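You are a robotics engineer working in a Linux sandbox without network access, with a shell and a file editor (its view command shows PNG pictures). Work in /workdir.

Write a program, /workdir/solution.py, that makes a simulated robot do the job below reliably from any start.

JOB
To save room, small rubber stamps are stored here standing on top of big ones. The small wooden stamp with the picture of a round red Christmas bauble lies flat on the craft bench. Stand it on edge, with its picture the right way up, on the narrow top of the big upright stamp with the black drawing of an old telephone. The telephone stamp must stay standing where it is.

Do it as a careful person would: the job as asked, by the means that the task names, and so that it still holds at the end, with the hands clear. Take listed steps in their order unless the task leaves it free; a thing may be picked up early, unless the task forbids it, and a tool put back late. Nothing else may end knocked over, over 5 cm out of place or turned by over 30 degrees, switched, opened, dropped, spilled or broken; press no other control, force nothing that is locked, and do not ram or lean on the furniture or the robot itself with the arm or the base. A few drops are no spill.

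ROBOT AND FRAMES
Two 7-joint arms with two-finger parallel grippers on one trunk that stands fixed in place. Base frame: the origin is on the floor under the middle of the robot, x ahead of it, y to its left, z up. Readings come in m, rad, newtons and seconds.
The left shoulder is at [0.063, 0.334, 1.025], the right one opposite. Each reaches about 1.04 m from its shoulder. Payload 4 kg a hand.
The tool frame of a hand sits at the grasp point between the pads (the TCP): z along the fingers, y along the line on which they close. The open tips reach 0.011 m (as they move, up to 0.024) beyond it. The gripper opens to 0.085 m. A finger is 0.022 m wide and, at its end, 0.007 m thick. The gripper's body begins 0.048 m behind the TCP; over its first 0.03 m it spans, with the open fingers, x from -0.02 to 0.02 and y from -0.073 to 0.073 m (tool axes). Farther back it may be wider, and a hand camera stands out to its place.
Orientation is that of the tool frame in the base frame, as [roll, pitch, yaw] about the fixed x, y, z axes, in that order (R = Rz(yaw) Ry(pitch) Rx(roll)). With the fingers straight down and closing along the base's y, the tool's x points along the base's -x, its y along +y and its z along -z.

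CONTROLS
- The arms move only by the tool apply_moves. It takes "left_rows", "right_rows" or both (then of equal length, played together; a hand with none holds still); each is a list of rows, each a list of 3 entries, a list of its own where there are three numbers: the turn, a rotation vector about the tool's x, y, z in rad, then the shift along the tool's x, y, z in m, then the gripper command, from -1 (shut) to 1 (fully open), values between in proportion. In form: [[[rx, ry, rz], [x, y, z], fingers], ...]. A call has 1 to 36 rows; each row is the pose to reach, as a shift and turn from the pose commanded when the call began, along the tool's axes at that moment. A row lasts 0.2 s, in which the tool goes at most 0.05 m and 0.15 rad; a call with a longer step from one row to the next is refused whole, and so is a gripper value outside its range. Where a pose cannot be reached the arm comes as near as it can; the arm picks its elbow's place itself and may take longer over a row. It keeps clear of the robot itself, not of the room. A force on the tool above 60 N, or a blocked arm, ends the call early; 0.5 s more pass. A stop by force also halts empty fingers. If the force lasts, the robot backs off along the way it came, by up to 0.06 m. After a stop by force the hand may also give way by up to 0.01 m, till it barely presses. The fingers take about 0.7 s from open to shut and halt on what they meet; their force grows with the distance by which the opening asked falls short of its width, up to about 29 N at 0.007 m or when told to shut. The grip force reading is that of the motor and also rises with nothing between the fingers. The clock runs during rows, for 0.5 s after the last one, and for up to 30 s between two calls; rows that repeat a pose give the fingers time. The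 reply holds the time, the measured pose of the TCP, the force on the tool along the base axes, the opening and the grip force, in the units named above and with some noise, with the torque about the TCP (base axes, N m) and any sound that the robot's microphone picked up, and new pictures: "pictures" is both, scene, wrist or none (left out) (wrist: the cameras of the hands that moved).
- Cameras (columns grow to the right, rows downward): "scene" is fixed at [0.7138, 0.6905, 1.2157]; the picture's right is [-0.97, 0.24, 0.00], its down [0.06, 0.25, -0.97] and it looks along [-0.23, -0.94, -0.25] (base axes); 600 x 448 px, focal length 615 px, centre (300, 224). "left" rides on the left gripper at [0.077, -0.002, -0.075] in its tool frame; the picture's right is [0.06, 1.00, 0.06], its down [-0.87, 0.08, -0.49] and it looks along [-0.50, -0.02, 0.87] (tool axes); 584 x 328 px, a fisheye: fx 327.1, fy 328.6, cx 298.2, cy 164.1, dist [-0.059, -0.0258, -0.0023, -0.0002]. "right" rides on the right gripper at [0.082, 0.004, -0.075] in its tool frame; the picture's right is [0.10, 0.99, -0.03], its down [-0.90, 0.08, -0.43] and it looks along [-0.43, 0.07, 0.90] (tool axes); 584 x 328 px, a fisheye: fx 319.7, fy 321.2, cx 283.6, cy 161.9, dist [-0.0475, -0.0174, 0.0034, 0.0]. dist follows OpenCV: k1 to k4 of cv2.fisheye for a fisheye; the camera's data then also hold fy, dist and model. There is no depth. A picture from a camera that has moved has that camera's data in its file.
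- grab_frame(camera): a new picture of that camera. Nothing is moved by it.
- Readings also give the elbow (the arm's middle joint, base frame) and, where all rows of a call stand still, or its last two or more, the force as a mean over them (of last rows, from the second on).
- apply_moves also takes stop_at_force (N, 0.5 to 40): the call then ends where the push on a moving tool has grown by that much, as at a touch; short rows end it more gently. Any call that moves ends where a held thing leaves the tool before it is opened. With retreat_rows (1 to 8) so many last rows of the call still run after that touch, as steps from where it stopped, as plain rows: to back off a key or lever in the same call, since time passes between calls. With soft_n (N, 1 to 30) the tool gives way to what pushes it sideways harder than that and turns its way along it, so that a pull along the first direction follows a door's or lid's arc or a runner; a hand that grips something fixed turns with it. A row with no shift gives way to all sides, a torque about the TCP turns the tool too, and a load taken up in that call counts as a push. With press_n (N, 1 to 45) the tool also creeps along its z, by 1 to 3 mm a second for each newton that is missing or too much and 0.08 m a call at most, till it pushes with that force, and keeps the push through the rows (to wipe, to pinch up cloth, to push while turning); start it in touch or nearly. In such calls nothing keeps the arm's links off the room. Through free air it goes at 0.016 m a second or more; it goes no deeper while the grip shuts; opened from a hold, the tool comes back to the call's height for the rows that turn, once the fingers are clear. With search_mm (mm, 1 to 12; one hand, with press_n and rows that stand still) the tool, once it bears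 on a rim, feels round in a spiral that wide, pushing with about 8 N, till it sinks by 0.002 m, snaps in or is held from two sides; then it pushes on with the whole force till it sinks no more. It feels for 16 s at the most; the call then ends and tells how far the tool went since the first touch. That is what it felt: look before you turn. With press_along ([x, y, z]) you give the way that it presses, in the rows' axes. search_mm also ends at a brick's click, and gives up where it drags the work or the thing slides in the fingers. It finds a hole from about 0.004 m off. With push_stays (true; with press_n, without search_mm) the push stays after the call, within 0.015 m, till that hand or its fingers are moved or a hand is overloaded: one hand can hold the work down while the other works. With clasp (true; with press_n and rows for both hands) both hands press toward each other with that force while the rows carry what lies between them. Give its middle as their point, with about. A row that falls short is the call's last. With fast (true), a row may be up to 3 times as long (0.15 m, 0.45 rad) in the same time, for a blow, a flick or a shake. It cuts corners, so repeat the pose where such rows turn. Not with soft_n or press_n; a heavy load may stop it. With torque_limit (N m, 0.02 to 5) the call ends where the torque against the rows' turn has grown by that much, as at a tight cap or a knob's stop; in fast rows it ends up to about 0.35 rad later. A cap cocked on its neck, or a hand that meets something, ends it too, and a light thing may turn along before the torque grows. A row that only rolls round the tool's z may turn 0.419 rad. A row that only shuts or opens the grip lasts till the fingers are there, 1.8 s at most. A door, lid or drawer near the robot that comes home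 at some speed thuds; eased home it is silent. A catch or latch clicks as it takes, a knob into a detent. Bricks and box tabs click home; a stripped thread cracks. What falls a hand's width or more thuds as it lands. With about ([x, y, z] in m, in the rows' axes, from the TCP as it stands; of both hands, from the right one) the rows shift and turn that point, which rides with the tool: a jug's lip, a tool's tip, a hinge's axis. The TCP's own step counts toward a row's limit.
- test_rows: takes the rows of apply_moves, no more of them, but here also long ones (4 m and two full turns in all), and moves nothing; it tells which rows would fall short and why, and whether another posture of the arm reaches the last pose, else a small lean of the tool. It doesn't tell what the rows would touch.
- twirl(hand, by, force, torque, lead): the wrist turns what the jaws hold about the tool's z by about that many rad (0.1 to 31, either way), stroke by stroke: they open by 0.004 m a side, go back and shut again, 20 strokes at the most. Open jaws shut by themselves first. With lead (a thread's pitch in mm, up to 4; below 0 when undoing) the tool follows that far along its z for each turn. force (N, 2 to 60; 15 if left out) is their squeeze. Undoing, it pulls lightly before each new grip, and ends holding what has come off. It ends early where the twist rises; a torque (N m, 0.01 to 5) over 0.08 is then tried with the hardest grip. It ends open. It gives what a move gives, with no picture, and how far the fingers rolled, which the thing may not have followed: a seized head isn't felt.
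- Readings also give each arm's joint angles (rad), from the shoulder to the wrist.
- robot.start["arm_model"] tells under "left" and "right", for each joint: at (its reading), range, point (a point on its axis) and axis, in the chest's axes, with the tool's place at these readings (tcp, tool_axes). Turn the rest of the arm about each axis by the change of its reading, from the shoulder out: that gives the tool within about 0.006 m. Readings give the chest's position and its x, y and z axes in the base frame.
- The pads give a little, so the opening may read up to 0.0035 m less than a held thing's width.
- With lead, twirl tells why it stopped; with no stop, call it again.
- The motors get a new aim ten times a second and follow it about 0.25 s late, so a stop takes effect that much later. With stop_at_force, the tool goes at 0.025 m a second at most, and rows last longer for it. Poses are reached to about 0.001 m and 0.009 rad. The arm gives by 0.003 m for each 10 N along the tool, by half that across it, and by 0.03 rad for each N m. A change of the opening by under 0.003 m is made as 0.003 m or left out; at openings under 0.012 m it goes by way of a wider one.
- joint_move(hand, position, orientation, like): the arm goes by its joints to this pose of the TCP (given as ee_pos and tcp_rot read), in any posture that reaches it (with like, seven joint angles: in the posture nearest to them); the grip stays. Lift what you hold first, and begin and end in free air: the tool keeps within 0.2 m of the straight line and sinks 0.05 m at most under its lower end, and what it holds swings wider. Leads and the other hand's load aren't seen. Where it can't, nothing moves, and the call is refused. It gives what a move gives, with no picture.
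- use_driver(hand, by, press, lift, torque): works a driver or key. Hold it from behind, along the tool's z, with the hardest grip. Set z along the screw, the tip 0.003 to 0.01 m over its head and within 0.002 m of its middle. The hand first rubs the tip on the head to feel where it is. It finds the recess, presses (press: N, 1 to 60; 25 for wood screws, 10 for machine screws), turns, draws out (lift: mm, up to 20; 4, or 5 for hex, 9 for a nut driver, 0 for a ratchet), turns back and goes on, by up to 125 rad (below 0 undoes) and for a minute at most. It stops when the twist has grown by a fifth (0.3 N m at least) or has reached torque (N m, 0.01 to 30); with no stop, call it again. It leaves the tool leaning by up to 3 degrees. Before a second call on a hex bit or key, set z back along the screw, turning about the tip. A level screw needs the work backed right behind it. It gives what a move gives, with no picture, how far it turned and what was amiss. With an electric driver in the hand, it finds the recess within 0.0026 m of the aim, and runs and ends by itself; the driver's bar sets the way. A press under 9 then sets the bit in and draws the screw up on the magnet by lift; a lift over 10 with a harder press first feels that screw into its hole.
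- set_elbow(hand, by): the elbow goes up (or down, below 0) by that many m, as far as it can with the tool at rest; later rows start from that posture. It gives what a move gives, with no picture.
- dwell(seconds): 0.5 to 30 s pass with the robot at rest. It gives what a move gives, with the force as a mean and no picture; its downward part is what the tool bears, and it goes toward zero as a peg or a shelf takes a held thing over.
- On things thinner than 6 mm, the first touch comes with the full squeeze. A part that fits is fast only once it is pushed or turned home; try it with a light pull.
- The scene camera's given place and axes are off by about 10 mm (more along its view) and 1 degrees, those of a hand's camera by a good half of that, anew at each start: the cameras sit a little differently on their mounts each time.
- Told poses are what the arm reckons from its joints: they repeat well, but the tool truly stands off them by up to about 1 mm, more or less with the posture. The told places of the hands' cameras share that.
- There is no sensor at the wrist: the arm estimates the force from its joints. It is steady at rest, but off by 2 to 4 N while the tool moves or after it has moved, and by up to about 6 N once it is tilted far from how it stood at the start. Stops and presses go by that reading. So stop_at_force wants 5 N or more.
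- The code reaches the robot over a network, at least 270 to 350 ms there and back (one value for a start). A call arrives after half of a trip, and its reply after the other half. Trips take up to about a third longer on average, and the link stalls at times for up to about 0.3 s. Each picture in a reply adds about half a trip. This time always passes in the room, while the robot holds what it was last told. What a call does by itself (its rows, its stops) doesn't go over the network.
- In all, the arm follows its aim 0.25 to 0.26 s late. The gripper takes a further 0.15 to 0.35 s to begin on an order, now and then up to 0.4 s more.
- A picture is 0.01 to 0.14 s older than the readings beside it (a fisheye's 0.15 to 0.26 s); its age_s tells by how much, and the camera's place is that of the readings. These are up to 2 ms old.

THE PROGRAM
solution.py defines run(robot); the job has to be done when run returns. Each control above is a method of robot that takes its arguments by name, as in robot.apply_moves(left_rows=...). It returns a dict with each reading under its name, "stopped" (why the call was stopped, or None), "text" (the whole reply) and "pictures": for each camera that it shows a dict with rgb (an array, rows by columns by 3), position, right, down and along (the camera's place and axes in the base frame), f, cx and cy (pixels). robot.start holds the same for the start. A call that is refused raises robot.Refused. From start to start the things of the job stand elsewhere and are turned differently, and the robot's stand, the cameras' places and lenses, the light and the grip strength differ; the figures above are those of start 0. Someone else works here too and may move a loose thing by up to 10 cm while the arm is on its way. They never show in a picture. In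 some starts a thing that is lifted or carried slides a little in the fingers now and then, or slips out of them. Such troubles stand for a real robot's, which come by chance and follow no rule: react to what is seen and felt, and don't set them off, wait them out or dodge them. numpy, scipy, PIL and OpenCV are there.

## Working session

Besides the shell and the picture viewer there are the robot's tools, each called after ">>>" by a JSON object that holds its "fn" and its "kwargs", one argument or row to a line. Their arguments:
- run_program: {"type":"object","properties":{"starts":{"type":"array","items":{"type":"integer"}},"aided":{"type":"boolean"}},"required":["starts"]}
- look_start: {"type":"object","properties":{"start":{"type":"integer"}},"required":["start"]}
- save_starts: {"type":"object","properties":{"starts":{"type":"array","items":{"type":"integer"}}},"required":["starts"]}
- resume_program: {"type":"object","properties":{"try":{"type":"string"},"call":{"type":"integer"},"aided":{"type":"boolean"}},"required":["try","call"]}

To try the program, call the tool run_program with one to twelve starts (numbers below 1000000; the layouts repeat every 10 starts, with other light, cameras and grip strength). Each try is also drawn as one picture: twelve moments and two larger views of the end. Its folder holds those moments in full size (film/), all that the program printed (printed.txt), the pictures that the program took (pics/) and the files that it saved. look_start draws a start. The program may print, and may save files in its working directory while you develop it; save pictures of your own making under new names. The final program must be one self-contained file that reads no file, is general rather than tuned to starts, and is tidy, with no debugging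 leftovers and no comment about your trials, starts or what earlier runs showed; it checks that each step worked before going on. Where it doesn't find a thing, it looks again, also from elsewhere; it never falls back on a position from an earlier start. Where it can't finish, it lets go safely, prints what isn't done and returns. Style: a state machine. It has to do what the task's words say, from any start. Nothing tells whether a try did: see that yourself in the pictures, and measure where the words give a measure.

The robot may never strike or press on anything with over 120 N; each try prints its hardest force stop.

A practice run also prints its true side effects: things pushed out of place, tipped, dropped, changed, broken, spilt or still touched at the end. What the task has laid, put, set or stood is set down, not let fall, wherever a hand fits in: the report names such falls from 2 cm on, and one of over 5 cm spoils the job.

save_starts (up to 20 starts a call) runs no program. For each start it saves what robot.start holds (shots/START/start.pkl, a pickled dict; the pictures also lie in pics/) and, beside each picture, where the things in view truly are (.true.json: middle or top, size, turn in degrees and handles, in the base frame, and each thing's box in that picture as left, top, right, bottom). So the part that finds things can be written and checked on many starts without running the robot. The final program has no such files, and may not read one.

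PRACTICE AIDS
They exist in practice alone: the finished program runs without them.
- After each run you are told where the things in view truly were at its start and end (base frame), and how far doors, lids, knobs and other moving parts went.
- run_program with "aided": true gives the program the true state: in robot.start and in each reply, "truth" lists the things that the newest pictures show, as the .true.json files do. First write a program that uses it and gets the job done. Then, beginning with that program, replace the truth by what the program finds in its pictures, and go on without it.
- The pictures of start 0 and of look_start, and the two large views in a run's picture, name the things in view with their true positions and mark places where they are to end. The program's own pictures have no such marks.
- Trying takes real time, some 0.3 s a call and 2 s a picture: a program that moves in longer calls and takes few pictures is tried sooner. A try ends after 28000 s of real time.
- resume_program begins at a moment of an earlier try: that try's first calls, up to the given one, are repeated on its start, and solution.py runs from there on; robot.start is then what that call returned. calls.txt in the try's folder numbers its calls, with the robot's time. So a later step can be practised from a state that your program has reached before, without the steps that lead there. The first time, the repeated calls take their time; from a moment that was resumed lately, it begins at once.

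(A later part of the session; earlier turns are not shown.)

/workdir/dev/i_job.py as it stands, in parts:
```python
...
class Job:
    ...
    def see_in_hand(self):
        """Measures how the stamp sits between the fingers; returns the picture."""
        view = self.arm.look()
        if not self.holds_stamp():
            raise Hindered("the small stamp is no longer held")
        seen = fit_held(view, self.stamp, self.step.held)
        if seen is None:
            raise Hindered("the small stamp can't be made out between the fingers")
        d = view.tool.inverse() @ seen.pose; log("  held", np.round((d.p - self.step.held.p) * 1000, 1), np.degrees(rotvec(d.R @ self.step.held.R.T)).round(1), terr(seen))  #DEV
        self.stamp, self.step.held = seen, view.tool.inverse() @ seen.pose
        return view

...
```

```bash
cd /workdir/dev; grep "WANT\|REACHED\|SETBACK\|  plan\|held\|tel now" ../runs/012_start22/dev.txt | sed "s/the small stamp can't be made out between the fingers/NOFIT/" | cut -c1-175 | head -90
```

```text
WANT {'face': 5}
  plan right 32 4.0435 False [ 0.69  -0.18   0.889] [ 0.7645 -0.0486 -0.6428] [-0.1664  0.6209 -0.766 ]
  held [ 0.9  0.6 -0.3] [-0.2 -0.4  0.1] [10] bau [ 0.7966 -0.1998  0.9117] yaw -93.9 tilt 90.5 w 52.0 score 0.97 | ERR [-0.4  0.2 -1.3] true -94.0 90
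  held [-0.1 -0.   0. ] [ 0.1 -0.6  0.2] [11] bau [ 0.6892 -0.1774  0.9294] yaw -165.1 tilt 179.3 w 52.0 score 0.96 | ERR [-0.8  0.6  0.4] true -165.0 179
  held [-0.   0.1 -0.5] [0.2 0.2 0.1] [12] bau [ 0.6898 -0.1773  0.8953] yaw -165.2 tilt 179.8 w 52.0 score 0.96 | ERR [-1.2  0.7  0.3] true -165.0 179
  held [-0.2 -0.3  0.2] [ 0.1 -0.1  0.2] [13] bau [ 0.6901 -0.1773  0.8896] yaw -165.5 tilt 179.7 w 52.0 score 0.95 | ERR [-0.9  0.7  0.6] true -165.0 179
  plan right 68 2.2342 False [ 0.72   -0.09    0.8704] [ 0.1659 -0.621  -0.766 ] [ 0.5417  0.5417 -0.6428]
  held [-0.2  0.5  0.9] [-0.3 -0.3  0.1] [17] bau [ 0.6918 -0.1791  0.9282] yaw -165.5 tilt 179.7 w 52.0 score 0.88 | ERR [ 0.8 -0.1  0.2] true -165.0 180
  held [ 0.1  0.2 -0. ] [0.1 0.7 0. ] [18] bau [ 0.7202 -0.0899  0.9132] yaw 135.4 tilt 89.2 w 52.0 score 0.88 | ERR [ 0.2  0.1 -0.8] true 135.0 90
  held [-0.2 -0.3  0.1] [ 0.   0.2 -0. ] [19] bau [ 0.7198 -0.0904  0.8785] yaw 134.9 tilt 89.7 w 52.0 score 0.88 | ERR [-0.2 -0.4 -0.5] true 135.0 90
  held [-0.1  0.3 -0. ] [-0.1 -0.  -0. ] [20] bau [ 0.7199 -0.0901  0.8726] yaw 134.9 tilt 89.8 w 52.0 score 0.88 | ERR [-0.1 -0.1 -0.4] true 135.0 90
REACHED {'face': 5}
  plan right 203 3.6661 False [ 0.72   -0.06    0.8869] [ 0.5408 -0.5425 -0.6428] [ 0.4545 -0.4545 -0.766 ]
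  held [-0.4  0.2  1.3] [0.3 1.2 0.3] [27] bau [ 0.7191 -0.09    0.9111] yaw 134.9 tilt 89.6 w 52.0 score 0.88 | ERR [ 0.1 -0.  -1.9] true 135.0 90
  held [ 0.2 -0.2 -0.6] [-0.1 -1.8  0.1] [28] bau [ 0.7183 -0.0586  0.9271] yaw 130.4 tilt 89.9 w 52.0 score 0.88 | ERR [ 0.3 -0.6  0.1] true 126.0 90
  held [-0.2 -0.2 -0.1] [ 0.2 -0.4  0.1] [29] bau [ 0.7181 -0.0582  0.893 ] yaw 132.2 tilt 90.0 w 52.0 score 0.88 | ERR [ 1.1 -0.2  0. ] true -47.0 90
  held [-0.2  0.1  0.3] [ 0.1 -0.2  0.2] [30] bau [ 0.7185 -0.0586  0.8871] yaw 130.6 tilt 90.0 w 52.0 score 0.88 | ERR [ 0.5 -0.6  0.1] true -42.0 90
  plan right 131 1.9286 True [0.7434 0.1112 0.9736] [ 0.5363  0.547  -0.6428] [ 0.6428  0.0024 -0.766 ]
SETBACK NOFIT [ 0.7108 -0.0655  0.9353]
SETBACK NOFIT [ 0.7105 -0.0656  0.9554]
SETBACK NOFIT [ 0.7106 -0.0657  0.9689]
  plan right 86 1.9286 True [0.744  0.1111 0.9736] [ 0.4497  0.4593 -0.766 ] [ 0.766   0.002  -0.6428]
SETBACK NOFIT [ 0.7116 -0.0661  0.9352]
SETBACK NOFIT [ 0.7121 -0.0654  0.9549]
  held [-3.   1.1 -0.1] [ 0.4  0.7 -0. ] [49] bau [ 0.7193 -0.0569  0.96  ] yaw 83.1 tilt 89.6 w 52.0 score 0.27 | ERR [0.3 2.1 0. ] true -66.0 90
SETBACK NOFIT [0.7358 0.1091 1.0094]
  plan right 130 1.9286 True [0.7434 0.1107 0.9735] [ 0.4487  0.4602 -0.766 ] [ 0.766   0.0015 -0.6428]
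SETBACK NOFIT [ 0.713  -0.0655  0.9351]
SETBACK NOFIT [ 0.7131 -0.0657  0.9546]
SETBACK NOFIT [ 0.713  -0.0658  0.9681]
  plan right 129 2.0000 True [0.7437 0.1115 0.9732] [ 0.3504  0.3567 -0.866 ] [ 0.866   0.0022 -0.5   ]
SETBACK NOFIT [ 0.7145 -0.0644  0.9369]
SETBACK NOFIT [ 0.7149 -0.0644  0.9571]
SETBACK NOFIT [ 0.7148 -0.0645  0.9707]
  plan right 87 2.0000 True [0.7435 0.1115 0.9751] [ 0.3493  0.3578 -0.866 ] [ 0.866   0.0028 -0.5   ]
  held [-0.9  0.6 -2.2] [ 0.2 -1.5 -0.1] [87] bau [ 0.7191 -0.0589  0.9294] yaw -132.2 tilt 91.5 w 52.0 score 0.29 | ERR [-0.9  0.1  2.4] true 5.0 90
SETBACK NOFIT [0.7323 0.1101 1.0065]
SETBACK NOFIT [0.7327 0.11   1.026 ]
SETBACK NOFIT [0.7326 0.1104 1.0399]
  plan right 88 2.2370 True [0.7431 0.1111 0.9727] [ 0.2405  0.2432 -0.9397] [ 0.9397  0.0034 -0.342 ]
  held [-3.2  0.7 -1.5] [ 0.1 -3.1 -0. ] [101] bau [ 0.7206 -0.0575  0.928 ] yaw -136.7 tilt 93.0 w 52.0 score 0.29 | ERR [0.6 1.5 1. ] true -21.0 90
  held [-0.1  0.1 -0.7] [ 0.  -0.7 -0.1] [102] bau [0.7426 0.1079 0.9972] yaw -179.7 tilt 0.8 w 52.0 score 0.28 | ERR [-2.4 -1.1 -1.8] true -180.0 3
  tel now [0. 0. 0.] [102] tel [0.7431 0.1086 0.902 ] yaw -179.8 tilt 0.0 w 126.1 score 0.00 | ERR [-1.9 -0.4 -2. ] true -180.0 0
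SETBACK the telephone stamp is not seen where it was [0.7325 0.1087 1.0037]
  plan right 128 2.2370 True [0.7434 0.111  0.973 ] [ 0.2411  0.2426 -0.9397] [ 0.9397  0.0026 -0.342 ]
  held [-1.5  0.5  2.7] [ 0.  -0.2 -0. ] [113] bau [ 0.7191 -0.0604  0.9217] yaw 25.7 tilt 89.8 w 52.0 score 0.32 | ERR [-0.9 -1.4 -4.3] true -50.0 90
  held [-1.8  0.4  2.1] [ 0.2  1.1 -0. ] [114] bau [0.7461 0.1089 0.9985] yaw -179.8 tilt 1.0 w 52.0 score 0.33 | ERR [7.1 1.9 2.5] true -180.0 0
  tel now [ 0.5 -0.5  2.8] [114] tel [0.7429 0.109  0.9052] yaw -179.7 tilt 0.0 w 125.9 score 0.19 | ERR [-2.1  0.   1.2] true -180.0 0
SETBACK NOFIT [0.7247 0.1078 0.9847]
  held [-0.1  0.   0.1] [0. 0. 0.] [116] bau [0.7432 0.1088 1.0016] yaw -179.6 tilt 0.3 w 52.0 score 0.35 | ERR [7.2 1.8 2.6] true -180.0 1
  held [ 0.  0. -0.] [-0.1 -0.2 -0. ] [117] bau [0.7431 0.1088 1.0016] yaw -179.5 tilt 0.1 w 52.0 score 0.35 | ERR [7.1 1.8 2.6] true -180.0 1
  tel now [-1.1 -0.8 -0.7] [117] tel [0.744  0.1099 0.9045] yaw -179.6 tilt 0.0 w 125.9 score 0.21 | ERR [-1.   0.9  0.5] true -180.0 0
SETBACK NOFIT [0.7252 0.1087 0.9837]
  held [-0.2  0.2 -0.1] [-0.   0.1 -0. ] [119] bau [0.7443 0.1104 0.9939] yaw -179.5 tilt 0.3 w 52.0 score 0.34 | ERR [7.3 1.4 2.9] true -180.0 1
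  held [ 0.1 -0.  -0.1] [-0.   0.2  0. ] [120] bau [0.7436 0.1093 1.0002] yaw 180.0 tilt 0.4 w 52.0 score 0.34 | ERR [6.6 1.3 2.2] true 180.0 1
  tel now [-2.2 -0.5  0.4] [120] tel [0.7462 0.1104 0.9049] yaw -179.4 tilt 0.0 w 125.9 score 0.17 | ERR [1.2 1.4 0.9] true -180.0 0
SETBACK NOFIT [0.7275 0.1095 0.9843]
  plan right 132 3.2267 True [0.7336 0.111  0.9732] [ 0.606   0.6186 -0.5   ] [ 0.5     0.0007 -0.866 ]
SETBACK NOFIT [ 0.7124 -0.0698  0.9314]
SETBACK NOFIT [ 0.7127 -0.0693  0.9517]
SETBACK NOFIT [ 0.7131 -0.0696  0.9646]
  plan right 204 3.6304 False [ 0.72   -0.06    0.8868] [ 0.3564 -0.3507 -0.866 ] [ 0.433 -0.25  -0.866]
  held [-0.5  0.2  0.5] [ 0.2  0.4 -0.5] [145] bau [ 0.7223 -0.0613  0.9271] yaw -22.4 tilt 89.8 w 52.0 score 0.88 | ERR [ 0.3 -0.3  0.1] true 131.0 90
  held [0.  0.1 0.1] [ 0.3 -0.6  0.2] [146] bau [ 0.718  -0.0583  0.9266] yaw 118.2 tilt 89.5 w 52.0 score 0.88 | ERR [1.  0.7 0.6] true 141.0 90
  held [ 0.1  0.1 -0.2] [-0.1 -0.4  0. ] [147] bau [ 0.7175 -0.0589  0.8933] yaw 162.9 tilt 90.2 w 52.0 score 0.88 | ERR [0.5 0.1 0.3] true -150.0 90
  held [ 0.1 -0.4 -0.1] [0.1 0.6 0.4] [148] bau [ 0.7168 -0.0585  0.8874] yaw -110.5 tilt 90.3 w 52.0 score 0.88 | ERR [0.8 0.5 0.4] true -130.0 91
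  plan right 131 1.9286 True [0.7433 0.1114 0.9736] [ 0.3834  0.6632 -0.6428] [ 0.6428  0.0007 -0.766 ]
SETBACK NOFIT [ 0.7112 -0.0678  0.9347]
SETBACK NOFIT [ 0.7114 -0.068   0.9553]
SETBACK NOFIT [ 0.7111 -0.0679  0.9683]
  plan right 86 1.9286 True [0.7436 0.1112 0.9734] [ 0.3209  0.5569 -0.766 ] [ 0.766   0.0028 -0.6428]
  held [-3.   1.2 -1.8] [ 0.3 -1.7  0.1] [165] bau [ 0.7164 -0.0582  0.9278] yaw -120.7 tilt 91.7 w 52.0 score 0.26 | ERR [-0.6  1.8  1.8] true -31.0 90
SETBACK NOFIT [0.7361 0.1099 1.0092]
SETBACK NOFIT [0.736  0.1106 1.0292]
SETBACK NOFIT [0.7358 0.1108 1.0425]
  plan right 130 1.9286 True [0.7435 0.1115 0.9732] [ 0.3248  0.5547 -0.766 ] [ 0.766   0.0028 -0.6428]
SETBACK NOFIT [ 0.7142 -0.0664  0.9355]
SETBACK NOFIT [ 0.7138 -0.0666  0.9558]
SETBACK NOFIT [ 0.714  -0.0665  0.9691]
```

```bash
cd /workdir/dev; ls -la; cat build.sh; wc -l [a-i]_*.py x_flip.py
```

```text
total 335460
drwxr-xr-x 2 agent agent      4096 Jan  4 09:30 .
drwxr-xr-x 7 agent agent      4096 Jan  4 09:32 ..
-rw-r--r-- 1 agent agent      2861 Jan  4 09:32 a.txt
-rw-r--r-- 1 agent agent      1747 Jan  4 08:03 a_head.py
-rw-r--r-- 1 agent agent      3370 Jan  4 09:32 b.txt
-rw-r--r-- 1 agent agent      5297 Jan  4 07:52 b_kin.py
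-rwxr-xr-x 1 agent agent       293 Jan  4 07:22 build.sh
-rw-r--r-- 1 agent agent      8745 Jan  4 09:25 c_cam.py
-rw-r--r-- 1 agent agent 254218030 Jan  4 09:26 cases.pkl
-rw-r--r-- 1 agent agent      5182 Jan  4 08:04 d_bench.py
-rw-r--r-- 1 agent agent         0 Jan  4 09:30 dev.txt
-rw-r--r-- 1 agent agent      2322 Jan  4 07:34 devlib.py
-rw-r--r-- 1 agent agent      1991 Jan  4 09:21 ds.py
-rw-r--r-- 1 agent agent      9946 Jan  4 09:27 e_block.py
-rw-r--r-- 1 agent agent     14249 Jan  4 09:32 f_picture.py
-rw-r--r-- 1 agent agent   5880128 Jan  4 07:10 front.npy
-rw-r--r-- 1 agent agent     13113 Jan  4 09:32 g_plan.py
-rw-r--r-- 1 agent agent      7651 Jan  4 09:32 h_hand.py
-rw-r--r-- 1 agent agent     19931 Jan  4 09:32 i_job.py
-rw-r--r-- 1 agent agent       803 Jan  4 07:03 k0.py
-rw-r--r-- 1 agent agent      1031 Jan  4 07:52 lint.py
-rw-r--r-- 1 agent agent      2084 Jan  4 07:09 mounts.pkl
-rw-r--r-- 1 agent agent     76866 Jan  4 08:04 near.pkl
-rw-r--r-- 1 agent agent     12096 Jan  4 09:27 old_f_picture.txt
-rw-r--r-- 1 agent agent  11006414 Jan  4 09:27 rub.pkl
-rwxr-xr-x 1 agent agent       524 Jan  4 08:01 stat.sh
-rw-r--r-- 1 agent agent       815 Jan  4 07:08 t1.py
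-rw-r--r-- 1 agent agent      2746 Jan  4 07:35 t10.py
-rw-r--r-- 1 agent agent       790 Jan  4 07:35 t11.py
-rw-r--r-- 1 agent agent       761 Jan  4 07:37 t12.py
-rw-r--r-- 1 agent agent       872 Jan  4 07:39 t13.py
-rw-r--r-- 1 agent agent       173 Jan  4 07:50 t14.py
-rw-r--r-- 1 agent agent      1388 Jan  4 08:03 t15.py
-rw-r--r-- 1 agent agent       187 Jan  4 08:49 t16.py
-rw-r--r-- 1 agent agent      1740 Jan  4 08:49 t17.py
-rw-r--r-- 1 agent agent       744 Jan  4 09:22 t18.py
-rw-r--r-- 1 agent agent      3827 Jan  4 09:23 t19.py
-rw-r--r-- 1 agent agent      1212 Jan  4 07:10 t2.py
-rw-r--r-- 1 agent agent      3116 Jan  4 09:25 t20.py
-rw-r--r-- 1 agent agent       865 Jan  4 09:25 t21.py
-rw-r--r-- 1 agent agent       824 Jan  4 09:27 t22.py
-rw-r--r-- 1 agent agent      1435 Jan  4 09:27 t23.py
-rw-r--r-- 1 agent agent       967 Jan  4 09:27 t24.py
-rw-r--r-- 1 agent agent       677 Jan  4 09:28 t25.py
-rw-r--r-- 1 agent agent       868 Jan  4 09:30 t26.py
-rw-r--r-- 1 agent agent       551 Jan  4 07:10 t3.py
-rw-r--r-- 1 agent agent       703 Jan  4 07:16 t4.py
-rw-r--r-- 1 agent agent      1300 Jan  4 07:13 t5.py
-rw-r--r-- 1 agent agent       434 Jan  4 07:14 t6.py
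-rw-r--r-- 1 agent agent       720 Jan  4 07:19 t7.py
-rw-r--r-- 1 agent agent      1644 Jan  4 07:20 t8.py
-rw-r--r-- 1 agent agent       584 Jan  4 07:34 t9.py
-rwxr-xr-x 1 agent agent       204 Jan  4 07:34 v.sh
-rw-r--r-- 1 agent agent  72028971 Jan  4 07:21 worlds.pkl
-rw-r--r-- 1 agent agent       180 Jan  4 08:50 x_blind.py
-rw-r--r-- 1 agent agent      2629 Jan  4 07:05 x_collect.py
-rw-r--r-- 1 agent agent      1493 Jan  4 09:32 x_flip.py
#!/bin/bash
# build.sh dev|final [extra files]
cd /workdir/dev; m=$1; shift
if [ $m = final ]; then cat [a-i]_*.py "$@" | grep -v '#DEV$' > ../solution.py
else cat [a-i]_*.py "$@" | grep -v '^from [a-i]_.*#DEV$' > ../solution.py; fi
python3 -m py_compile ../solution.py; rm -rf ../__pycache__
   63 a_head.py
   94 b_kin.py
  173 c_cam.py
  108 d_bench.py
  194 e_block.py
  269 f_picture.py
  244 g_plan.py
  149 h_hand.py
  405 i_job.py
   33 x_flip.py
 1732 total
```

```bash
cd /workdir/dev; cat a_head.py b_kin.py c_cam.py d_bench.py
```

```text
"""Stands the small bauble stamp, picture upright, on the narrow top of the telephone stamp."""
from contextlib import suppress
from dataclasses import dataclass, replace
from itertools import combinations, product, takewhile

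import cv2
import numpy as np
from scipy import ndimage
from scipy.optimize import least_squares
from scipy.spatial.transform import Rotation

UP = np.array([0.0, 0.0, 1.0])


def turn(vector):
    return Rotation.from_rotvec(vector).as_matrix()


def rotvec(matrix):
    return Rotation.from_matrix(matrix).as_rotvec()


def norm(v):
    return np.linalg.norm(v, axis=-1)


def unit(v):
    return v / np.maximum(norm(v), 1e-12)[..., None]


@dataclass
class Pose:
    p: np.ndarray
    R: np.ndarray

    def __matmul__(self, other):
        return Pose(self.p + self.R @ other.p, self.R @ other.R)

    def inverse(self):
        return Pose(-self.R.T @ self.p, self.R.T)

    def shifted(self, by):
        return Pose(self.p + by, self.R)

    def nudged(self, step):
        """Shifted by step[:3] and turned by step[3:6], both in its own axes."""
        return self @ Pose(step[:3], turn(step[3:6]))

    def outward(self, points):
        return points @ self.R.T + self.p

    def inward(self, points):
        return (points - self.p) @ self.R

    def angle_to(self, other):
        return norm(rotvec(self.R.T @ other.R))

    def toward(self, other, part):
        return Pose(self.p + part * (other.p - self.p), self.R @ turn(part * rotvec(self.R.T @ other.R)))
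import pickle, time  #DEV
np.set_printoptions(precision=4, suppress=True, linewidth=200)  #DEV
_F = open("dev.txt", "w")  #DEV
def log(*a): _F.write(" ".join(f"{x:.4f}" if isinstance(x, float) else str(x) for x in a) + "\n"); _F.flush()  #DEV
from a_head import *  #DEV


# ---------------------------------------------------------------------------------------------
# Arm geometry
# ---------------------------------------------------------------------------------------------

class Kinematics:
    """Shoulder-elbow-wrist model of one arm, taken from the robot's own description."""

    def __init__(self, start, side):
        model = start["arm_model"][side]
        chest = Pose(np.array(start["chest position"]), np.array(start["chest axes"]).T)
        undo, points, axes = Pose(np.zeros(3), np.eye(3)), [], []
        for at, point, axis in zip(model["at"], np.array(model["point"]), np.array(model["axis"])):
            points.append(undo.outward(point))
            axes.append(undo.R @ axis)
            back = turn(-at * axis)
            undo = undo @ Pose(point - back @ point, back)
        self.shoulder = chest.outward(np.append(points[0][:2], points[1][2]))
        self.upper = points[3][2] - points[1][2]
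        self.fore = points[5][2] - points[3][2]
        self.hand = undo.outward(np.array(model["tcp"]))[2] - points[5][2]
        self.stretched_tool = undo.R @ np.array(model["tool_axes"]).T
        self.signs = np.round(np.sum(axes, axis=1))
        self.low, self.high = np.array(model["range"]).T
        self.reach = self.upper + self.fore - 0.008
        self.outside = np.sign(self.shoulder[1])

    def slack(self, p, R):
        """How much farther the wrist could be from the shoulder."""
        return self.reach - norm(p - self.hand * R[..., 2] - self.shoulder)

    def within_reach(self, pose, spare=0.015):
        """The pose, drawn level toward the shoulder as far as reaching it takes."""
        wrist = pose.p - self.hand * pose.R[:, 2] - self.shoulder
        allowed = np.sqrt(max((self.reach - spare) ** 2 - wrist[2] ** 2, 0.01))
        excess = max(norm(wrist[:2]) - allowed, 0.0)
        return pose.shifted(np.append(-excess * unit(wrist[:2]), 0.0))

    def postures(self, pose):
        """Joint angles for the pose, with the elbow at several places near its top and the wrist either way."""
        wrist = pose.p - self.hand * pose.R[:, 2] - self.shoulder
        line, span = unit(wrist), min(norm(wrist), self.reach)
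        along = (self.upper ** 2 - self.fore ** 2 + span ** 2) / (2 * span)
        top = unit(UP - line * line[2])
        found = []
        for swivel in np.radians([-60, -40, -20, 0, 20, 40, 60]):
            lean = np.cos(swivel) * top + np.sin(swivel) * np.cross(top, line)
            elbow = along * line + np.sqrt(self.upper ** 2 - along ** 2) * lean
            upper, fore = unit(elbow), unit(span * line - elbow)
            hinge = unit(np.cross(upper, fore))
            shoulder = self._zyz(np.column_stack([np.cross(hinge, upper), hinge, upper]), 1)
            in_wrist = np.array([np.cross(hinge, fore), hinge, fore]) @ pose.R @ self.stretched_tool.T
            found += [[*shoulder, np.arccos(upper @ fore), *self._zyz(in_wrist, sign)] for sign in (1, -1)]
        return np.array(found) * self.signs

    @staticmethod
    def _zyz(M, sign):
        return (np.arctan2(sign * M[1, 2], sign * M[0, 2]), sign * np.arccos(np.clip(M[2, 2], -1, 1)),
                np.arctan2(sign * M[2, 1], -sign * M[2, 0]))

    def forward(self, q):
        """For each posture: TCP, tool axes, and the joints' places and axes."""
        R, p = np.tile(np.eye(3), (len(q), 1, 1)), np.tile(self.shoulder, (len(q), 1))
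        places, axes = [], []
        for joint, length in enumerate((0, self.upper, 0, self.fore, 0, self.hand, 0)):
            axis, a, b = (1, 2, 0) if joint % 2 else (2, 0, 1)
            places.append(p)
            axes.append(R[:, :, axis] * self.signs[joint])
            angle = q[:, joint, None] * self.signs[joint]
            R[:, :, a], R[:, :, b] = (np.cos(angle) * R[:, :, a] + np.sin(angle) * R[:, :, b],
                                      np.cos(angle) * R[:, :, b] - np.sin(angle) * R[:, :, a])
            p = p + length * R[:, :, 2]
        return p, R @ self.stretched_tool, np.stack(places, axis=1), np.stack(axes, axis=1)

    def strain(self, postures, path):
        """How awkward the path is from each posture if the joints move as little as they can; inf if impossible."""
        q, worst = np.array(postures, float), np.zeros(len(postures))
        for pose in path:
            before = q
            for _ in range(4):
                p, R, places, axes = self.forward(q)
                error = np.hstack([pose.p - p, 0.5 * np.cross(R.transpose(0, 2, 1), pose.R.T).sum(axis=1)])
                J = np.concatenate([np.cross(axes, p[:, None] - places), axes], axis=2)
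                q = q + (J @ np.linalg.solve(J.transpose(0, 2, 1) @ J + 1e-4 * np.eye(6), error[..., None]))[..., 0]
            margin = np.hstack([np.delete(q - self.low, 3, axis=1), self.high - q]).min(axis=1)
            jump = np.abs(q - before).max(axis=1)
            elbow = places[:, 3] - self.shoulder
            strain = (np.maximum(0.4 - margin, 0) + np.maximum(jump - 0.3, 0) + 3 * np.maximum(0.12 - elbow[:, 2], 0))
            strain[(margin < 0.08) | (jump > 0.8) | (norm(error) > 0.004) | (elbow[:, 2] < 0.03)] = np.inf
            worst = np.maximum(worst, strain)
        self.last = q  #DEV
        return worst
from b_kin import *  #DEV


# ---------------------------------------------------------------------------------------------
# Cameras
# ---------------------------------------------------------------------------------------------

# Pad and link of a finger: half its width, and its corners outward from the pad's face and back from its tip.
FINGER_PARTS = ((0.012, ((0.0, 0.001), (0.014, 0.001), (0.014, -0.036), (0.0, -0.036))),
                (0.018, ((0.006, -0.036), (0.033, -0.043), (0.04, -0.058), (0.002, -0.058))))


class View:
    """One picture; mount is the camera's shared correction (shift and turn in its own axes)."""

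    def __init__(self, picture, mount, tool=None, opening=0.085):
        self.rgb = np.asarray(picture["rgb"], np.float32)
        axes = np.array([picture["right"], picture["down"], picture["along"]], float).T
        self.told = Pose(np.array(picture["position"], float), turn(rotvec(axes)))
        self.focal = np.array([picture["f"], picture.get("fy", picture["f"])], float)
        self.centre = np.array([picture["cx"], picture["cy"]], float) - 0.5
        self.dist = np.array(picture["dist"], float) if picture.get("model") == "fisheye" else None
        self.mount, self.tool = mount, tool
        self.usable = self._usable_pixels(opening)

    @property
    def pose(self):
        return self.told.nudged(self.mount)

    def _bent(self, angle):
        return angle * np.polyval(np.append(self.dist[::-1], 1.0), angle ** 2)

    def project(self, points):
        local = self.pose.inward(points)
        aside = np.maximum(norm(local[..., :2]), 1e-9)
        angle = np.arctan2(aside, local[..., 2])
        radius = np.tan(angle) if self.dist is None else self._bent(angle)
        radius = np.where(angle < 1.25, radius, 10.0)
        return local[..., :2] * (radius / aside)[..., None] * self.focal + self.centre

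    def local_rays(self, pixels):
        flat = (np.asarray(pixels, float) - self.centre) / self.focal
        radius = np.maximum(norm(flat), 1e-9)
        angle = np.arctan(radius)
        if self.dist is not None:
            for _ in range(12):
                angle = np.minimum(angle + radius - self._bent(angle), 1.4)
        return np.concatenate([flat * (np.sin(angle) / radius)[..., None], np.cos(angle)[..., None]], axis=-1)

    def rays(self, pixels):
        return self.local_rays(pixels) @ self.pose.R.T

    def at_height(self, pixels, z):
        rays, eye = self.rays(pixels), self.pose.p
        return eye + rays * ((z - eye[2]) / np.minimum(rays[..., 2:], -1e-3))

    def sample(self, points, image=None):
        """The image's values where a 2-d array of points falls, and whether each point is in plain view."""
        pixels = self.project(points).astype(np.float32)
        values = cv2.remap(self.rgb if image is None else image, pixels, None, cv2.INTER_LINEAR,
                           borderMode=cv2.BORDER_REPLICATE)
        return values, cv2.remap(self.usable, pixels, None, cv2.INTER_NEAREST) > 0

    def outline(self, corners):
        """The pixels covered by the convex body with these corners."""
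        hull = cv2.convexHull(self.project(corners).astype(np.int32))
        return cv2.fillConvexPoly(np.zeros(self.rgb.shape[:2], np.uint8), hull, 1) > 0

    def _usable_pixels(self, opening):
        """Leaves out the lens's dark rim and the hand's own fingers."""
        usable = np.ones(self.rgb.shape[:2], np.uint8)
        if self.tool is not None:
            rows, columns = np.indices(usable.shape)
            usable[norm((np.stack([columns, rows], axis=-1) - self.centre) / self.focal) > 0.9] = 0
            for side, (half_width, profile) in product((-1, 1), FINGER_PARTS):
                corners = [(x, side * (opening / 2 + y), tip_reach(opening) + z)
                           for x in (-half_width, half_width) for y, z in profile]
                usable[self.outline(self.tool.outward(np.array(corners)))] = 0
        return cv2.erode(usable, np.ones((5, 5)), borderValue=0)


def tip_reach(opening):
    """How far the fingertips stand beyond the TCP."""
    return np.interp(opening, [0.0, 0.024, 0.052, 0.07, 0.085], [0.024, 0.0237, 0.0205, 0.0165, 0.011])


class Grid:
    """A level raster over the work area: rows along x, columns along y."""

    def __init__(self, step, x=(0.4, 1.15), y=(-0.6, 0.6)):
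        self.step, self.origin = step, np.array([x[0], y[0]])
        self.xy = np.stack(np.meshgrid(np.arange(*x, step), np.arange(*y, step), indexing="ij"), axis=-1)

    def points(self, z):
        return np.dstack([self.xy, np.full(self.xy.shape[:2], z)])

    def place(self, cells, z):
        return np.column_stack([self.origin + np.reshape(cells, (-1, 2)) * self.step, np.full(len(cells), z)])

    def read(self, raster, points):
        cells = np.round((points[..., :2] - self.origin) / self.step).astype(int)
        cells = np.clip(cells, 0, np.array(raster.shape[:2]) - 1)
        return raster[cells[..., 0], cells[..., 1]]


def matching_rays(views, z):
    """Corners seen in two views, found in their projections on a level plane: (i, j, rays in i, rays in j)."""
    grid, half, search = Grid(0.00125), 8, 26
    flat = []
    for view in views:
        grey, seen = view.sample(grid.points(z), view.rgb.mean(axis=2))
        seen &= unit(view.pose.p - grid.points(z))[..., 2] > 0.4
        inner = cv2.erode(seen.astype(np.uint8), np.ones((2 * half + 3,) * 2), borderValue=0)
        rim = half + search
        inner[:rim] = inner[-rim - 1:] = inner[:, :rim] = inner[:, -rim - 1:] = 0
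        flat.append((cv2.GaussianBlur(grey, (0, 0), 0.9), inner))
    pairs = []
    for i, (grey, inner) in enumerate(flat):
        for j in range(i + 1, len(flat)):
            other, other_inner = flat[j]
            corners = cv2.goodFeaturesToTrack(grey, 120, 0.001, 8, mask=inner & other_inner, blockSize=9)
            here, there = [], []
            for c, r in ([] if corners is None else corners[:, 0].astype(int)):
                fit = cv2.matchTemplate(other[r - rim:r + rim + 1, c - rim:c + rim + 1],
                                        grey[r - half:r + half + 1, c - half:c + half + 1], cv2.TM_CCOEFF_NORMED)
                a, b = np.unravel_index(fit.argmax(), fit.shape)
                if fit[a, b] < 0.85 or min(a, b) < 1 or max(a, b) >= 2 * search:
                    continue
                near = fit[a - 1:a + 2, b - 1:b + 2].astype(float)
                slope = np.array([near[2, 1] - near[0, 1], near[1, 2] - near[1, 0]]) / 2
                mixed = (near[2, 2] + near[0, 0] - near[2, 0] - near[0, 2]) / 4
                curve = -np.array([[near[:, 1] @ [1, -2, 1], mixed], [mixed, near[1] @ [1, -2, 1]]])
                if np.linalg.eigvalsh(curve)[0] > 0.012 and other_inner[r + a - search, c + b - search]:
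                    here.append((r, c))
                    there.append(np.array([r + a - search, c + b - search]) + np.linalg.solve(curve, slope))
            if here:
                pairs.append((i, j, views[i].local_rays(views[i].project(grid.place(here, z))),
                              views[j].local_rays(views[j].project(grid.place(there, z)))))
    return pairs


def crossings(poses, pairs):
    """For each pair of rays: the angle by which they miss each other, and where they come closest."""
    misses, points = [], []
    for i, j, rays_i, rays_j in pairs:
        a, b, base = rays_i @ poses[i].R.T, rays_j @ poses[j].R.T, poses[j].p - poses[i].p
        across = np.cross(a, b)
        far = np.sum(np.cross(base, b) * across, axis=1) / np.maximum(norm(across) ** 2, 1e-6)
        misses.append(across @ base / np.maximum(np.hypot(norm(np.cross(base, a)), norm(np.cross(base, b))), 1e-6))
        points.append(poses[i].p + a * far[:, None])
    return np.concatenate(misses), np.concatenate(points)


def calibrate(views, z):
    """Corrects the views' shared mount; returns the points seen twice."""
    pairs = matching_rays(views, z)
    if sum(len(pair[2]) for pair in pairs) < 30:
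        return np.zeros((0, 3))
    spread = np.concatenate([np.repeat([0.004, 0.007], 3)] + [np.repeat([0.0003, 0.0007], 3)] * len(views))

    def poses(x):
        return [view.told.nudged(x[:6]).nudged(own) for view, own in zip(views, x[6:].reshape(-1, 6))]

    def residuals(x, noise):
        miss = crossings(poses(x), pairs)[0] / noise
        return np.concatenate([0.5 * miss / np.sqrt(1 + miss ** 2 / 4), x / spread])

    x = np.append(views[0].mount, np.zeros(6 * len(views)))
    for noise in (0.006, 0.002, 0.0008):
        x = least_squares(residuals, x, x_scale=spread, args=(noise,), max_nfev=12).x
    views[0].mount[:] = x[:6]
    miss, points = crossings(poses(x), pairs)
    return points[np.abs(miss) < 0.0015]
from c_cam import *  #DEV


# ---------------------------------------------------------------------------------------------
# The bench
# ---------------------------------------------------------------------------------------------

def smooth(image, sigma):
    return cv2.GaussianBlur(image, (0, 0), sigma)


def log_colour(view):
    return np.log(view.rgb + 25)


def grain(view):
    grey = log_colour(view).mean(axis=2)
    fine = smooth(grey, 1.2) - smooth(grey, 4.0)
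    return fine / np.sqrt(smooth(fine ** 2, 6.0) + 1e-6)


def agreement(views, grains, points):
    """Per point: the summed products of the grain in all pairs of views, and the number of pairs."""
    values, seen = map(np.array, zip(*(view.sample(points, g) for view, g in zip(views, grains))))
    values, count = values * seen, seen.sum(axis=0)
    return values.sum(axis=0) ** 2 - (values ** 2).sum(axis=0), count * (count - 1)


def bench_height(views, guess, span):
    """The level at which the wood grain of all views coincides, or None."""
    grid, grains = Grid(0.004, x=(0.5, 0.95), y=(-0.45, 0.45)), [grain(view) for view in views]

    def score(z):
        products, pairs = agreement(views, grains, grid.points(z))
        return products.sum() / (pairs.sum() + 3000)

    best = max(guess + np.arange(-span, span, 0.003), key=score)
    best = max(best + np.arange(-0.003, 0.003, 0.0003), key=score)
    log("bench", best, score(best))  #DEV
    return best if score(best) > 0.06 else None


class Bench:
    """The bench top's height, its front edge, and where it is bare apart from the given stamps."""

    def __init__(self, views, z, stamps):
        self.z, self.grid = z, Grid(0.002)
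        points = self.grid.points(z)
        layers = []
        for view in views:
            colour, seen = view.sample(points, smooth(log_colour(view), 0.8))
            seen &= unit(view.pose.p - points)[..., 2] > 0.35
            for stamp in stamps:
                seen &= ~stamp.hides(view.pose.p, points, 0.01)
            layers.append((colour, seen, np.hypot(*np.gradient(smooth(colour.mean(axis=2), 0.8)))))
        looks = sum(seen for _, seen, _ in layers)
        slopes = sum(seen * np.minimum(slope, 0.06) for _, seen, slope in layers) / np.maximum(looks, 1)
        self.edge = self._front_edge(views, slopes, min(stamp.pose.p[0] for stamp in stamps))
        inside = self.depth(points) > 0.012
        plain = flat = 0
        for colour, seen, slope in layers:
            wood = seen & inside & (self.depth(points) < 0.25)
            off = colour - np.median(colour[wood if wood.any() else seen], axis=0)
            shade = off.mean(axis=2)
            marked = (norm(off - shade[..., None]) > 0.16) | (np.abs(shade + 0.05) > 0.36) | (slope > 0.035)
            marked = cv2.morphologyEx((marked & seen).astype(np.uint8), cv2.MORPH_CLOSE, np.ones((9, 9))) > 0
            paper = ((shade > 0.08) & (off[..., 2] > off[..., 0] + 0.08)).astype(np.uint8)
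            paper = cv2.dilate(cv2.erode(paper, disc(13)), disc(18)) > 0
            plain, flat = plain + (seen & ~marked & ~paper), flat + (seen & (paper | ~marked))
        apart = np.min([stamp.distance(points) for stamp in stamps], axis=0)
        in_shadow = np.any([stamp.distance(points) < stamp.pose.p[2] - z for stamp in stamps], axis=0) & (apart < 0.045)

        def distance_to(marked):
            solid = cv2.morphologyEx((marked & ~in_shadow).astype(np.uint8), cv2.MORPH_OPEN, disc(3))
            return ndimage.distance_transform_edt(solid == 0) * self.grid.step

        self.bare = distance_to(~inside | (plain < 0.4 * looks) | (looks == 0) & (apart > 0.04))
        self.level = distance_to(inside & (flat < 0.4 * looks))

    def _front_edge(self, views, slopes, nearest):
        """The straight line behind which the views agree on the grain and before which they don't."""
        products, pairs = agreement(views, [grain(view) for view in views], self.grid.points(self.z))
        agreed = smooth(products / np.maximum(pairs, 1), 5)
        x, lean = np.meshgrid(np.arange(0.4, nearest, 0.002), np.arange(-0.35, 0.35, 0.005))
        y = np.linspace(-0.4, 0.4, 80)
        lines = np.stack(np.broadcast_arrays(x[..., None] + lean[..., None] * y, y), axis=-1)
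        change = (self.grid.read(agreed, lines + (0.035, 0)) - self.grid.read(agreed, lines - (0.035, 0))).mean(axis=2)
        best = np.argmax(self.grid.read(slopes, lines).mean(axis=2) * (0.05 + np.maximum(change, 0)))
        return x.flat[best], lean.flat[best]

    def depth(self, points):
        """Distance behind the front edge."""
        return points[..., 0] - self.edge[0] - self.edge[1] * points[..., 1]

    def room(self, points):
        """Distance to anything but bare bench."""
        return self.grid.read(self.bare, points)

    def clutter_distance(self, points):
        """Distance to anything that stands up from the bench."""
        return self.grid.read(self.level, points)

    def mark_taken(self, point):
        self.bare = np.minimum(self.bare, np.maximum(norm(self.grid.xy - point[:2]) - 0.04, 0))


def disc(radius):
    return cv2.getStructuringElement(cv2.MORPH_ELLIPSE, (2 * radius + 1,) * 2)
```

```bash
cd /workdir/dev; cat e_block.py
```

```text
from d_bench import *  #DEV


# ---------------------------------------------------------------------------------------------
# Stamps: x to the picture's right, z to its top, y from the picture to the rubber die
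# ---------------------------------------------------------------------------------------------

DIE_DEPTH = 0.005           # foam, rubber plate and raised lines together
RELIEF = 0.001
PROFILE = 18                # pixels searched to either side of an expected edge
CORNERS = np.array([(x, y, z) for x in (-1, 1) for y in (-1, 1) for z in (-1, 1)], float)


@dataclass
class Stamp:
    half: np.ndarray
    die: tuple
    pose: Pose = None
    score: float = 0.0

    def at(self, pose):
        return replace(self, pose=pose)

    @property
    def top(self):
        return self.pose.outward(self.half[2] * UP)

    def boxes(self):
        """Middle and half size of the wooden block and of the die."""
        return [(np.zeros(3), self.half),
                (np.array([0, self.half[1] + DIE_DEPTH / 2, 0]),
                 np.array([self.half[0] * self.die[0], DIE_DEPTH / 2, self.half[2] * self.die[1]]))]

    def corners(self):
        return np.vstack([middle + CORNERS * half for middle, half in self.boxes()])

    def rest_height(self, R):
        """Height of the middle over the lowest corner."""
        return -(self.corners() @ R[2]).min()

    def hides(self, eye, points, grow=-0.0003):
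        """Whether the stamp lies between the eye and each point."""
        start = self.pose.inward(points)
        way = self.pose.inward(eye) - start + 1e-12
        hidden = np.zeros(points.shape[:-1], bool)
        for middle, half in self.boxes():
            a, b = (middle - half - grow - start) / way, (middle + half + grow - start) / way
            hidden |= np.maximum(np.minimum(a, b).max(axis=-1), 0) < np.minimum(np.maximum(a, b).min(axis=-1), 1)
        return hidden

    def distance(self, points):
        low, high = self.corners().min(axis=0), self.corners().max(axis=0)
        local = self.pose.inward(points)
        return norm(local - np.clip(local, low, high))

    def edge_pieces(self, like):
        """Points along short pieces of all edges (pieces, 5, 3), cut up as for the stamp like."""
        pieces = []
        for (middle, half), (_, like_half) in zip(self.boxes(), like.boxes()):
            for axis in range(3):
                count = int(like_half[axis] / 0.005 + 0.3)
                for corner in CORNERS[CORNERS[:, axis] > 0]:
                    line = np.tile(corner, (5 * count, 1))
                    line[:, axis] = np.linspace(-1, 1, 5 * count + 2)[1:-1]
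                    pieces.append((middle + line * half).reshape(count, 5, 3))
        return self.pose.outward(np.concatenate(pieces))


TELEPHONE = Stamp(np.array([0.0635, 0.0095, 0.043]), (0.846, 0.92))
BAUBLE = Stamp(np.array([0.026, 0.0095, 0.028]), (0.732, 0.852))


def on_level(pose, step):
    """The pose shifted along the base's x, y and z and turned about the vertical."""
    return Pose(pose.p + step[:3], turn(UP * step[3]) @ pose.R)


def in_sight(view, points, others):
    """Which points the view shows past the other stamps."""
    seen = view.sample(points)[1]
    for other in others:
        seen &= ~other.hides(view.pose.p, points, 0.002)
    return seen


def edge_profiles(view, vary, spread, others):
    """For each visible piece of edge: nearby image edges (offsets, strengths) and its offset per parameter."""
    stamp = vary(np.zeros(len(spread)))
    points = stamp.edge_pieces(stamp)
    visible = in_sight(view, points, others) & ~stamp.hides(view.pose.p, points)
    pixels = view.project(points)
    run = pixels[:, -1] - pixels[:, 0]
    keep = visible.all(axis=1) & (norm(run) > 2.5)
    if not keep.any():
        return None
    pixels, normal = pixels[keep], unit(run[keep])[:, ::-1] * (1, -1)
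    offsets = np.arange(-PROFILE, PROFILE + 0.1, 0.5)
    across = (pixels[:, :, None] + offsets[:, None] * normal[:, None, None]).reshape(-1, len(offsets), 2)
    colour = cv2.remap(smooth(log_colour(view), 0.6), across.astype(np.float32), None, cv2.INTER_LINEAR,
                       borderMode=cv2.BORDER_REPLICATE).reshape(len(pixels), 5, -1, 3).mean(axis=1)
    change = 2 * ndimage.gaussian_filter1d(colour, 1.2, axis=1, order=1)
    change = norm(2 * change - change.mean(axis=2, keepdims=True))
    before, here, after = change[:, :-2], change[:, 1:-1], change[:, 2:]
    strength = ((here > before) & (here >= after)) * here ** 2 / (here ** 2 + 0.045 ** 2)
    where = offsets[1:-1] + 0.25 * np.clip((after - before) / np.maximum(2 * here - before - after, 1e-6), -1, 1)
    strongest = np.argsort(-strength, axis=1)[:, :8]
    moved = [view.project(vary(step).edge_pieces(stamp)[keep, 2]) - pixels[:, 2] for step in 0.1 * np.diag(spread)]
    return (np.take_along_axis(where, strongest, 1), np.take_along_axis(strength, strongest, 1),
            10 * np.einsum("pnk,nk->np", moved, normal))


def fit_edges(views, vary, spread, others=()):
    """The stamp vary(x), with x of the order of spread, whose edges best lie on edges of the pictures."""
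    spread = np.array(spread)
    found = [p for p in (edge_profiles(view, vary, spread, others) for view in views) if p is not None]
    if not found:
        return replace(vary(0 * spread), score=0.0)
    where, strength, slope = (np.concatenate(part) for part in zip(*found))
    offsets, pieces = np.arange(-PROFILE, PROFILE, 0.2), np.arange(len(where))
    chance = np.random.default_rng(0)
    best = np.zeros((1, len(spread)))
    for width, scatter in ((2.0, 1.0), (1.5, 0.4), (1.1, 0.2), (0.8, 0.1), (0.8, 0.04), (0.8, 0.02)):
        near = (strength[..., None] * np.exp(-0.5 * ((offsets - where[..., None]) / width) ** 2)).max(axis=1)
        near -= near.mean(axis=1, keepdims=True)
        tries = best[np.arange(900) % len(best)] + scatter * chance.standard_normal((900, len(spread)))
        tries[:len(best)] = best
        cells = np.clip(np.round((tries @ slope.T + PROFILE) / 0.2).astype(int), 0, len(offsets) - 1)
        scores = near[pieces, cells].sum(axis=1) - 0.25 * np.sum(tries ** 2, axis=1)
        best = tries[np.argsort(-scores)[:12]]
    return replace(vary(best[0] * spread), score=scores.max() / (len(pieces) + 15))


def fit_telephone(views, stamp, spread, others=()):
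    """Refines the big stamp; spread is the doubt in its x, y, top height, yaw and, if given, scale."""
    def vary(x):
        growth = stamp.half * (x[4] if len(x) > 4 else 0.0)
        return replace(stamp, half=stamp.half + growth, pose=on_level(stamp.pose, x).shifted(-growth * UP))
    return fit_edges(views, vary, spread, others)


def redness(rgb):
    return np.log((rgb[..., 0] + 8) / (rgb[..., 1] + 8))


def telephone_look(views, stamp):
    """Share of the views of its two large faces that show red rubber behind and a black drawing in front."""
    votes = []
    for view in views:
        facing = unit(stamp.pose.inward(view.pose.p))[1]
        x, z = np.meshgrid(*[np.linspace(-0.72, 0.72, 40)] * 2)
        y = 1 + DIE_DEPTH / stamp.half[1] if facing > 0 else -1
        face, seen = view.sample(stamp.pose.outward(np.dstack([x, 0 * x + y, z]) * stamp.half))
        top, top_seen = view.sample(stamp.pose.outward(np.dstack([x, z / 2, 0 * x + 1]) * stamp.half))
        if abs(facing) < 0.25 or min(seen.mean(), top_seen.mean()) < 0.5:
            continue
        red = np.median(redness(face[seen])) - np.median(redness(top[top_seen])) > 0.23
        shaded = np.median(face[seen]) < 0.85 * np.median(top[top_seen])
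        strokes = cv2.morphologyEx(np.log(face.mean(axis=2) + 10), cv2.MORPH_BLACKHAT, np.ones((7, 7)))[seen] > 0.2
        votes.append(shaded and (red if facing > 0 else not red and strokes.mean() > 0.08))
    stamp.votes = votes  #DEV
    return np.mean(votes) if votes else 0.3


def find_telephone(views, z):
    """Looks for the long narrow top at its height over the bench and tests the best places in full."""
    grid = Grid(0.002)
    points = grid.points(z + 2 * TELEPHONE.half[2])
    edges, looks = [], 0
    for view in views:
        colour, seen = view.sample(points, smooth(log_colour(view), 1.0))
        seen &= unit(view.pose.p - points)[..., 2] > 0.35
        along_x, along_y = np.gradient(colour, axis=(0, 1))
        doubled = np.sum((along_x + 1j * along_y) ** 2, axis=2)
        edges.append((seen * np.abs(doubled) / (np.abs(doubled) + 0.05 ** 2), np.angle(doubled)))
        looks = looks + seen
    yaws, scores = np.radians(np.arange(0, 180, 5)), []
    cells = (np.moveaxis(np.indices((75, 75)), 0, -1) - 37) * grid.step
    for yaw in yaws:
        along, across = np.abs(np.moveaxis(cells @ turn(UP * yaw)[:2, :2], -1, 0))
        sides = np.exp(-0.5 * ((across - TELEPHONE.half[1]) / 0.0025) ** 2) * (along < TELEPHONE.half[0])
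        lined = sum(weight * np.maximum(-np.cos(angle - 2 * yaw), 0) ** 6 for weight, angle in edges)
        scores.append(cv2.filter2D((lined / (looks + 1.5)).astype(np.float32), -1, sides))
    peak, turned = np.max(scores, axis=0), np.argmax(scores, axis=0)
    peaks = np.argwhere((peak == ndimage.maximum_filter(peak, 9)) & (looks > 0))
    found = []
    for r, c in sorted(peaks, key=lambda cell: -peak[tuple(cell)])[:8]:
        for yaw in yaws[turned[r, c]] + np.array([0, np.pi]):
            pose = Pose(np.append(grid.xy[r, c], z + TELEPHONE.half[2]), turn(UP * yaw))
            stamp = fit_telephone(views, TELEPHONE.at(pose), [0.008, 0.008, 0.003, 0.06])
            if stamp.score > 0.1:
                stamp = fit_telephone(views, stamp, [0.003, 0.003, 0.002, 0.02, 0.02])
                found.append(replace(stamp, score=stamp.score * (0.3 + 0.7 * telephone_look(views, stamp))))
    log("tel", sorted([(round(float(s.score), 2), s.pose.p[:2].round(3).tolist()) for s in found])[::-1][:5])  #DEV
    return max((s for s in found if s.score > 0.15), key=lambda s: s.score, default=None)
```

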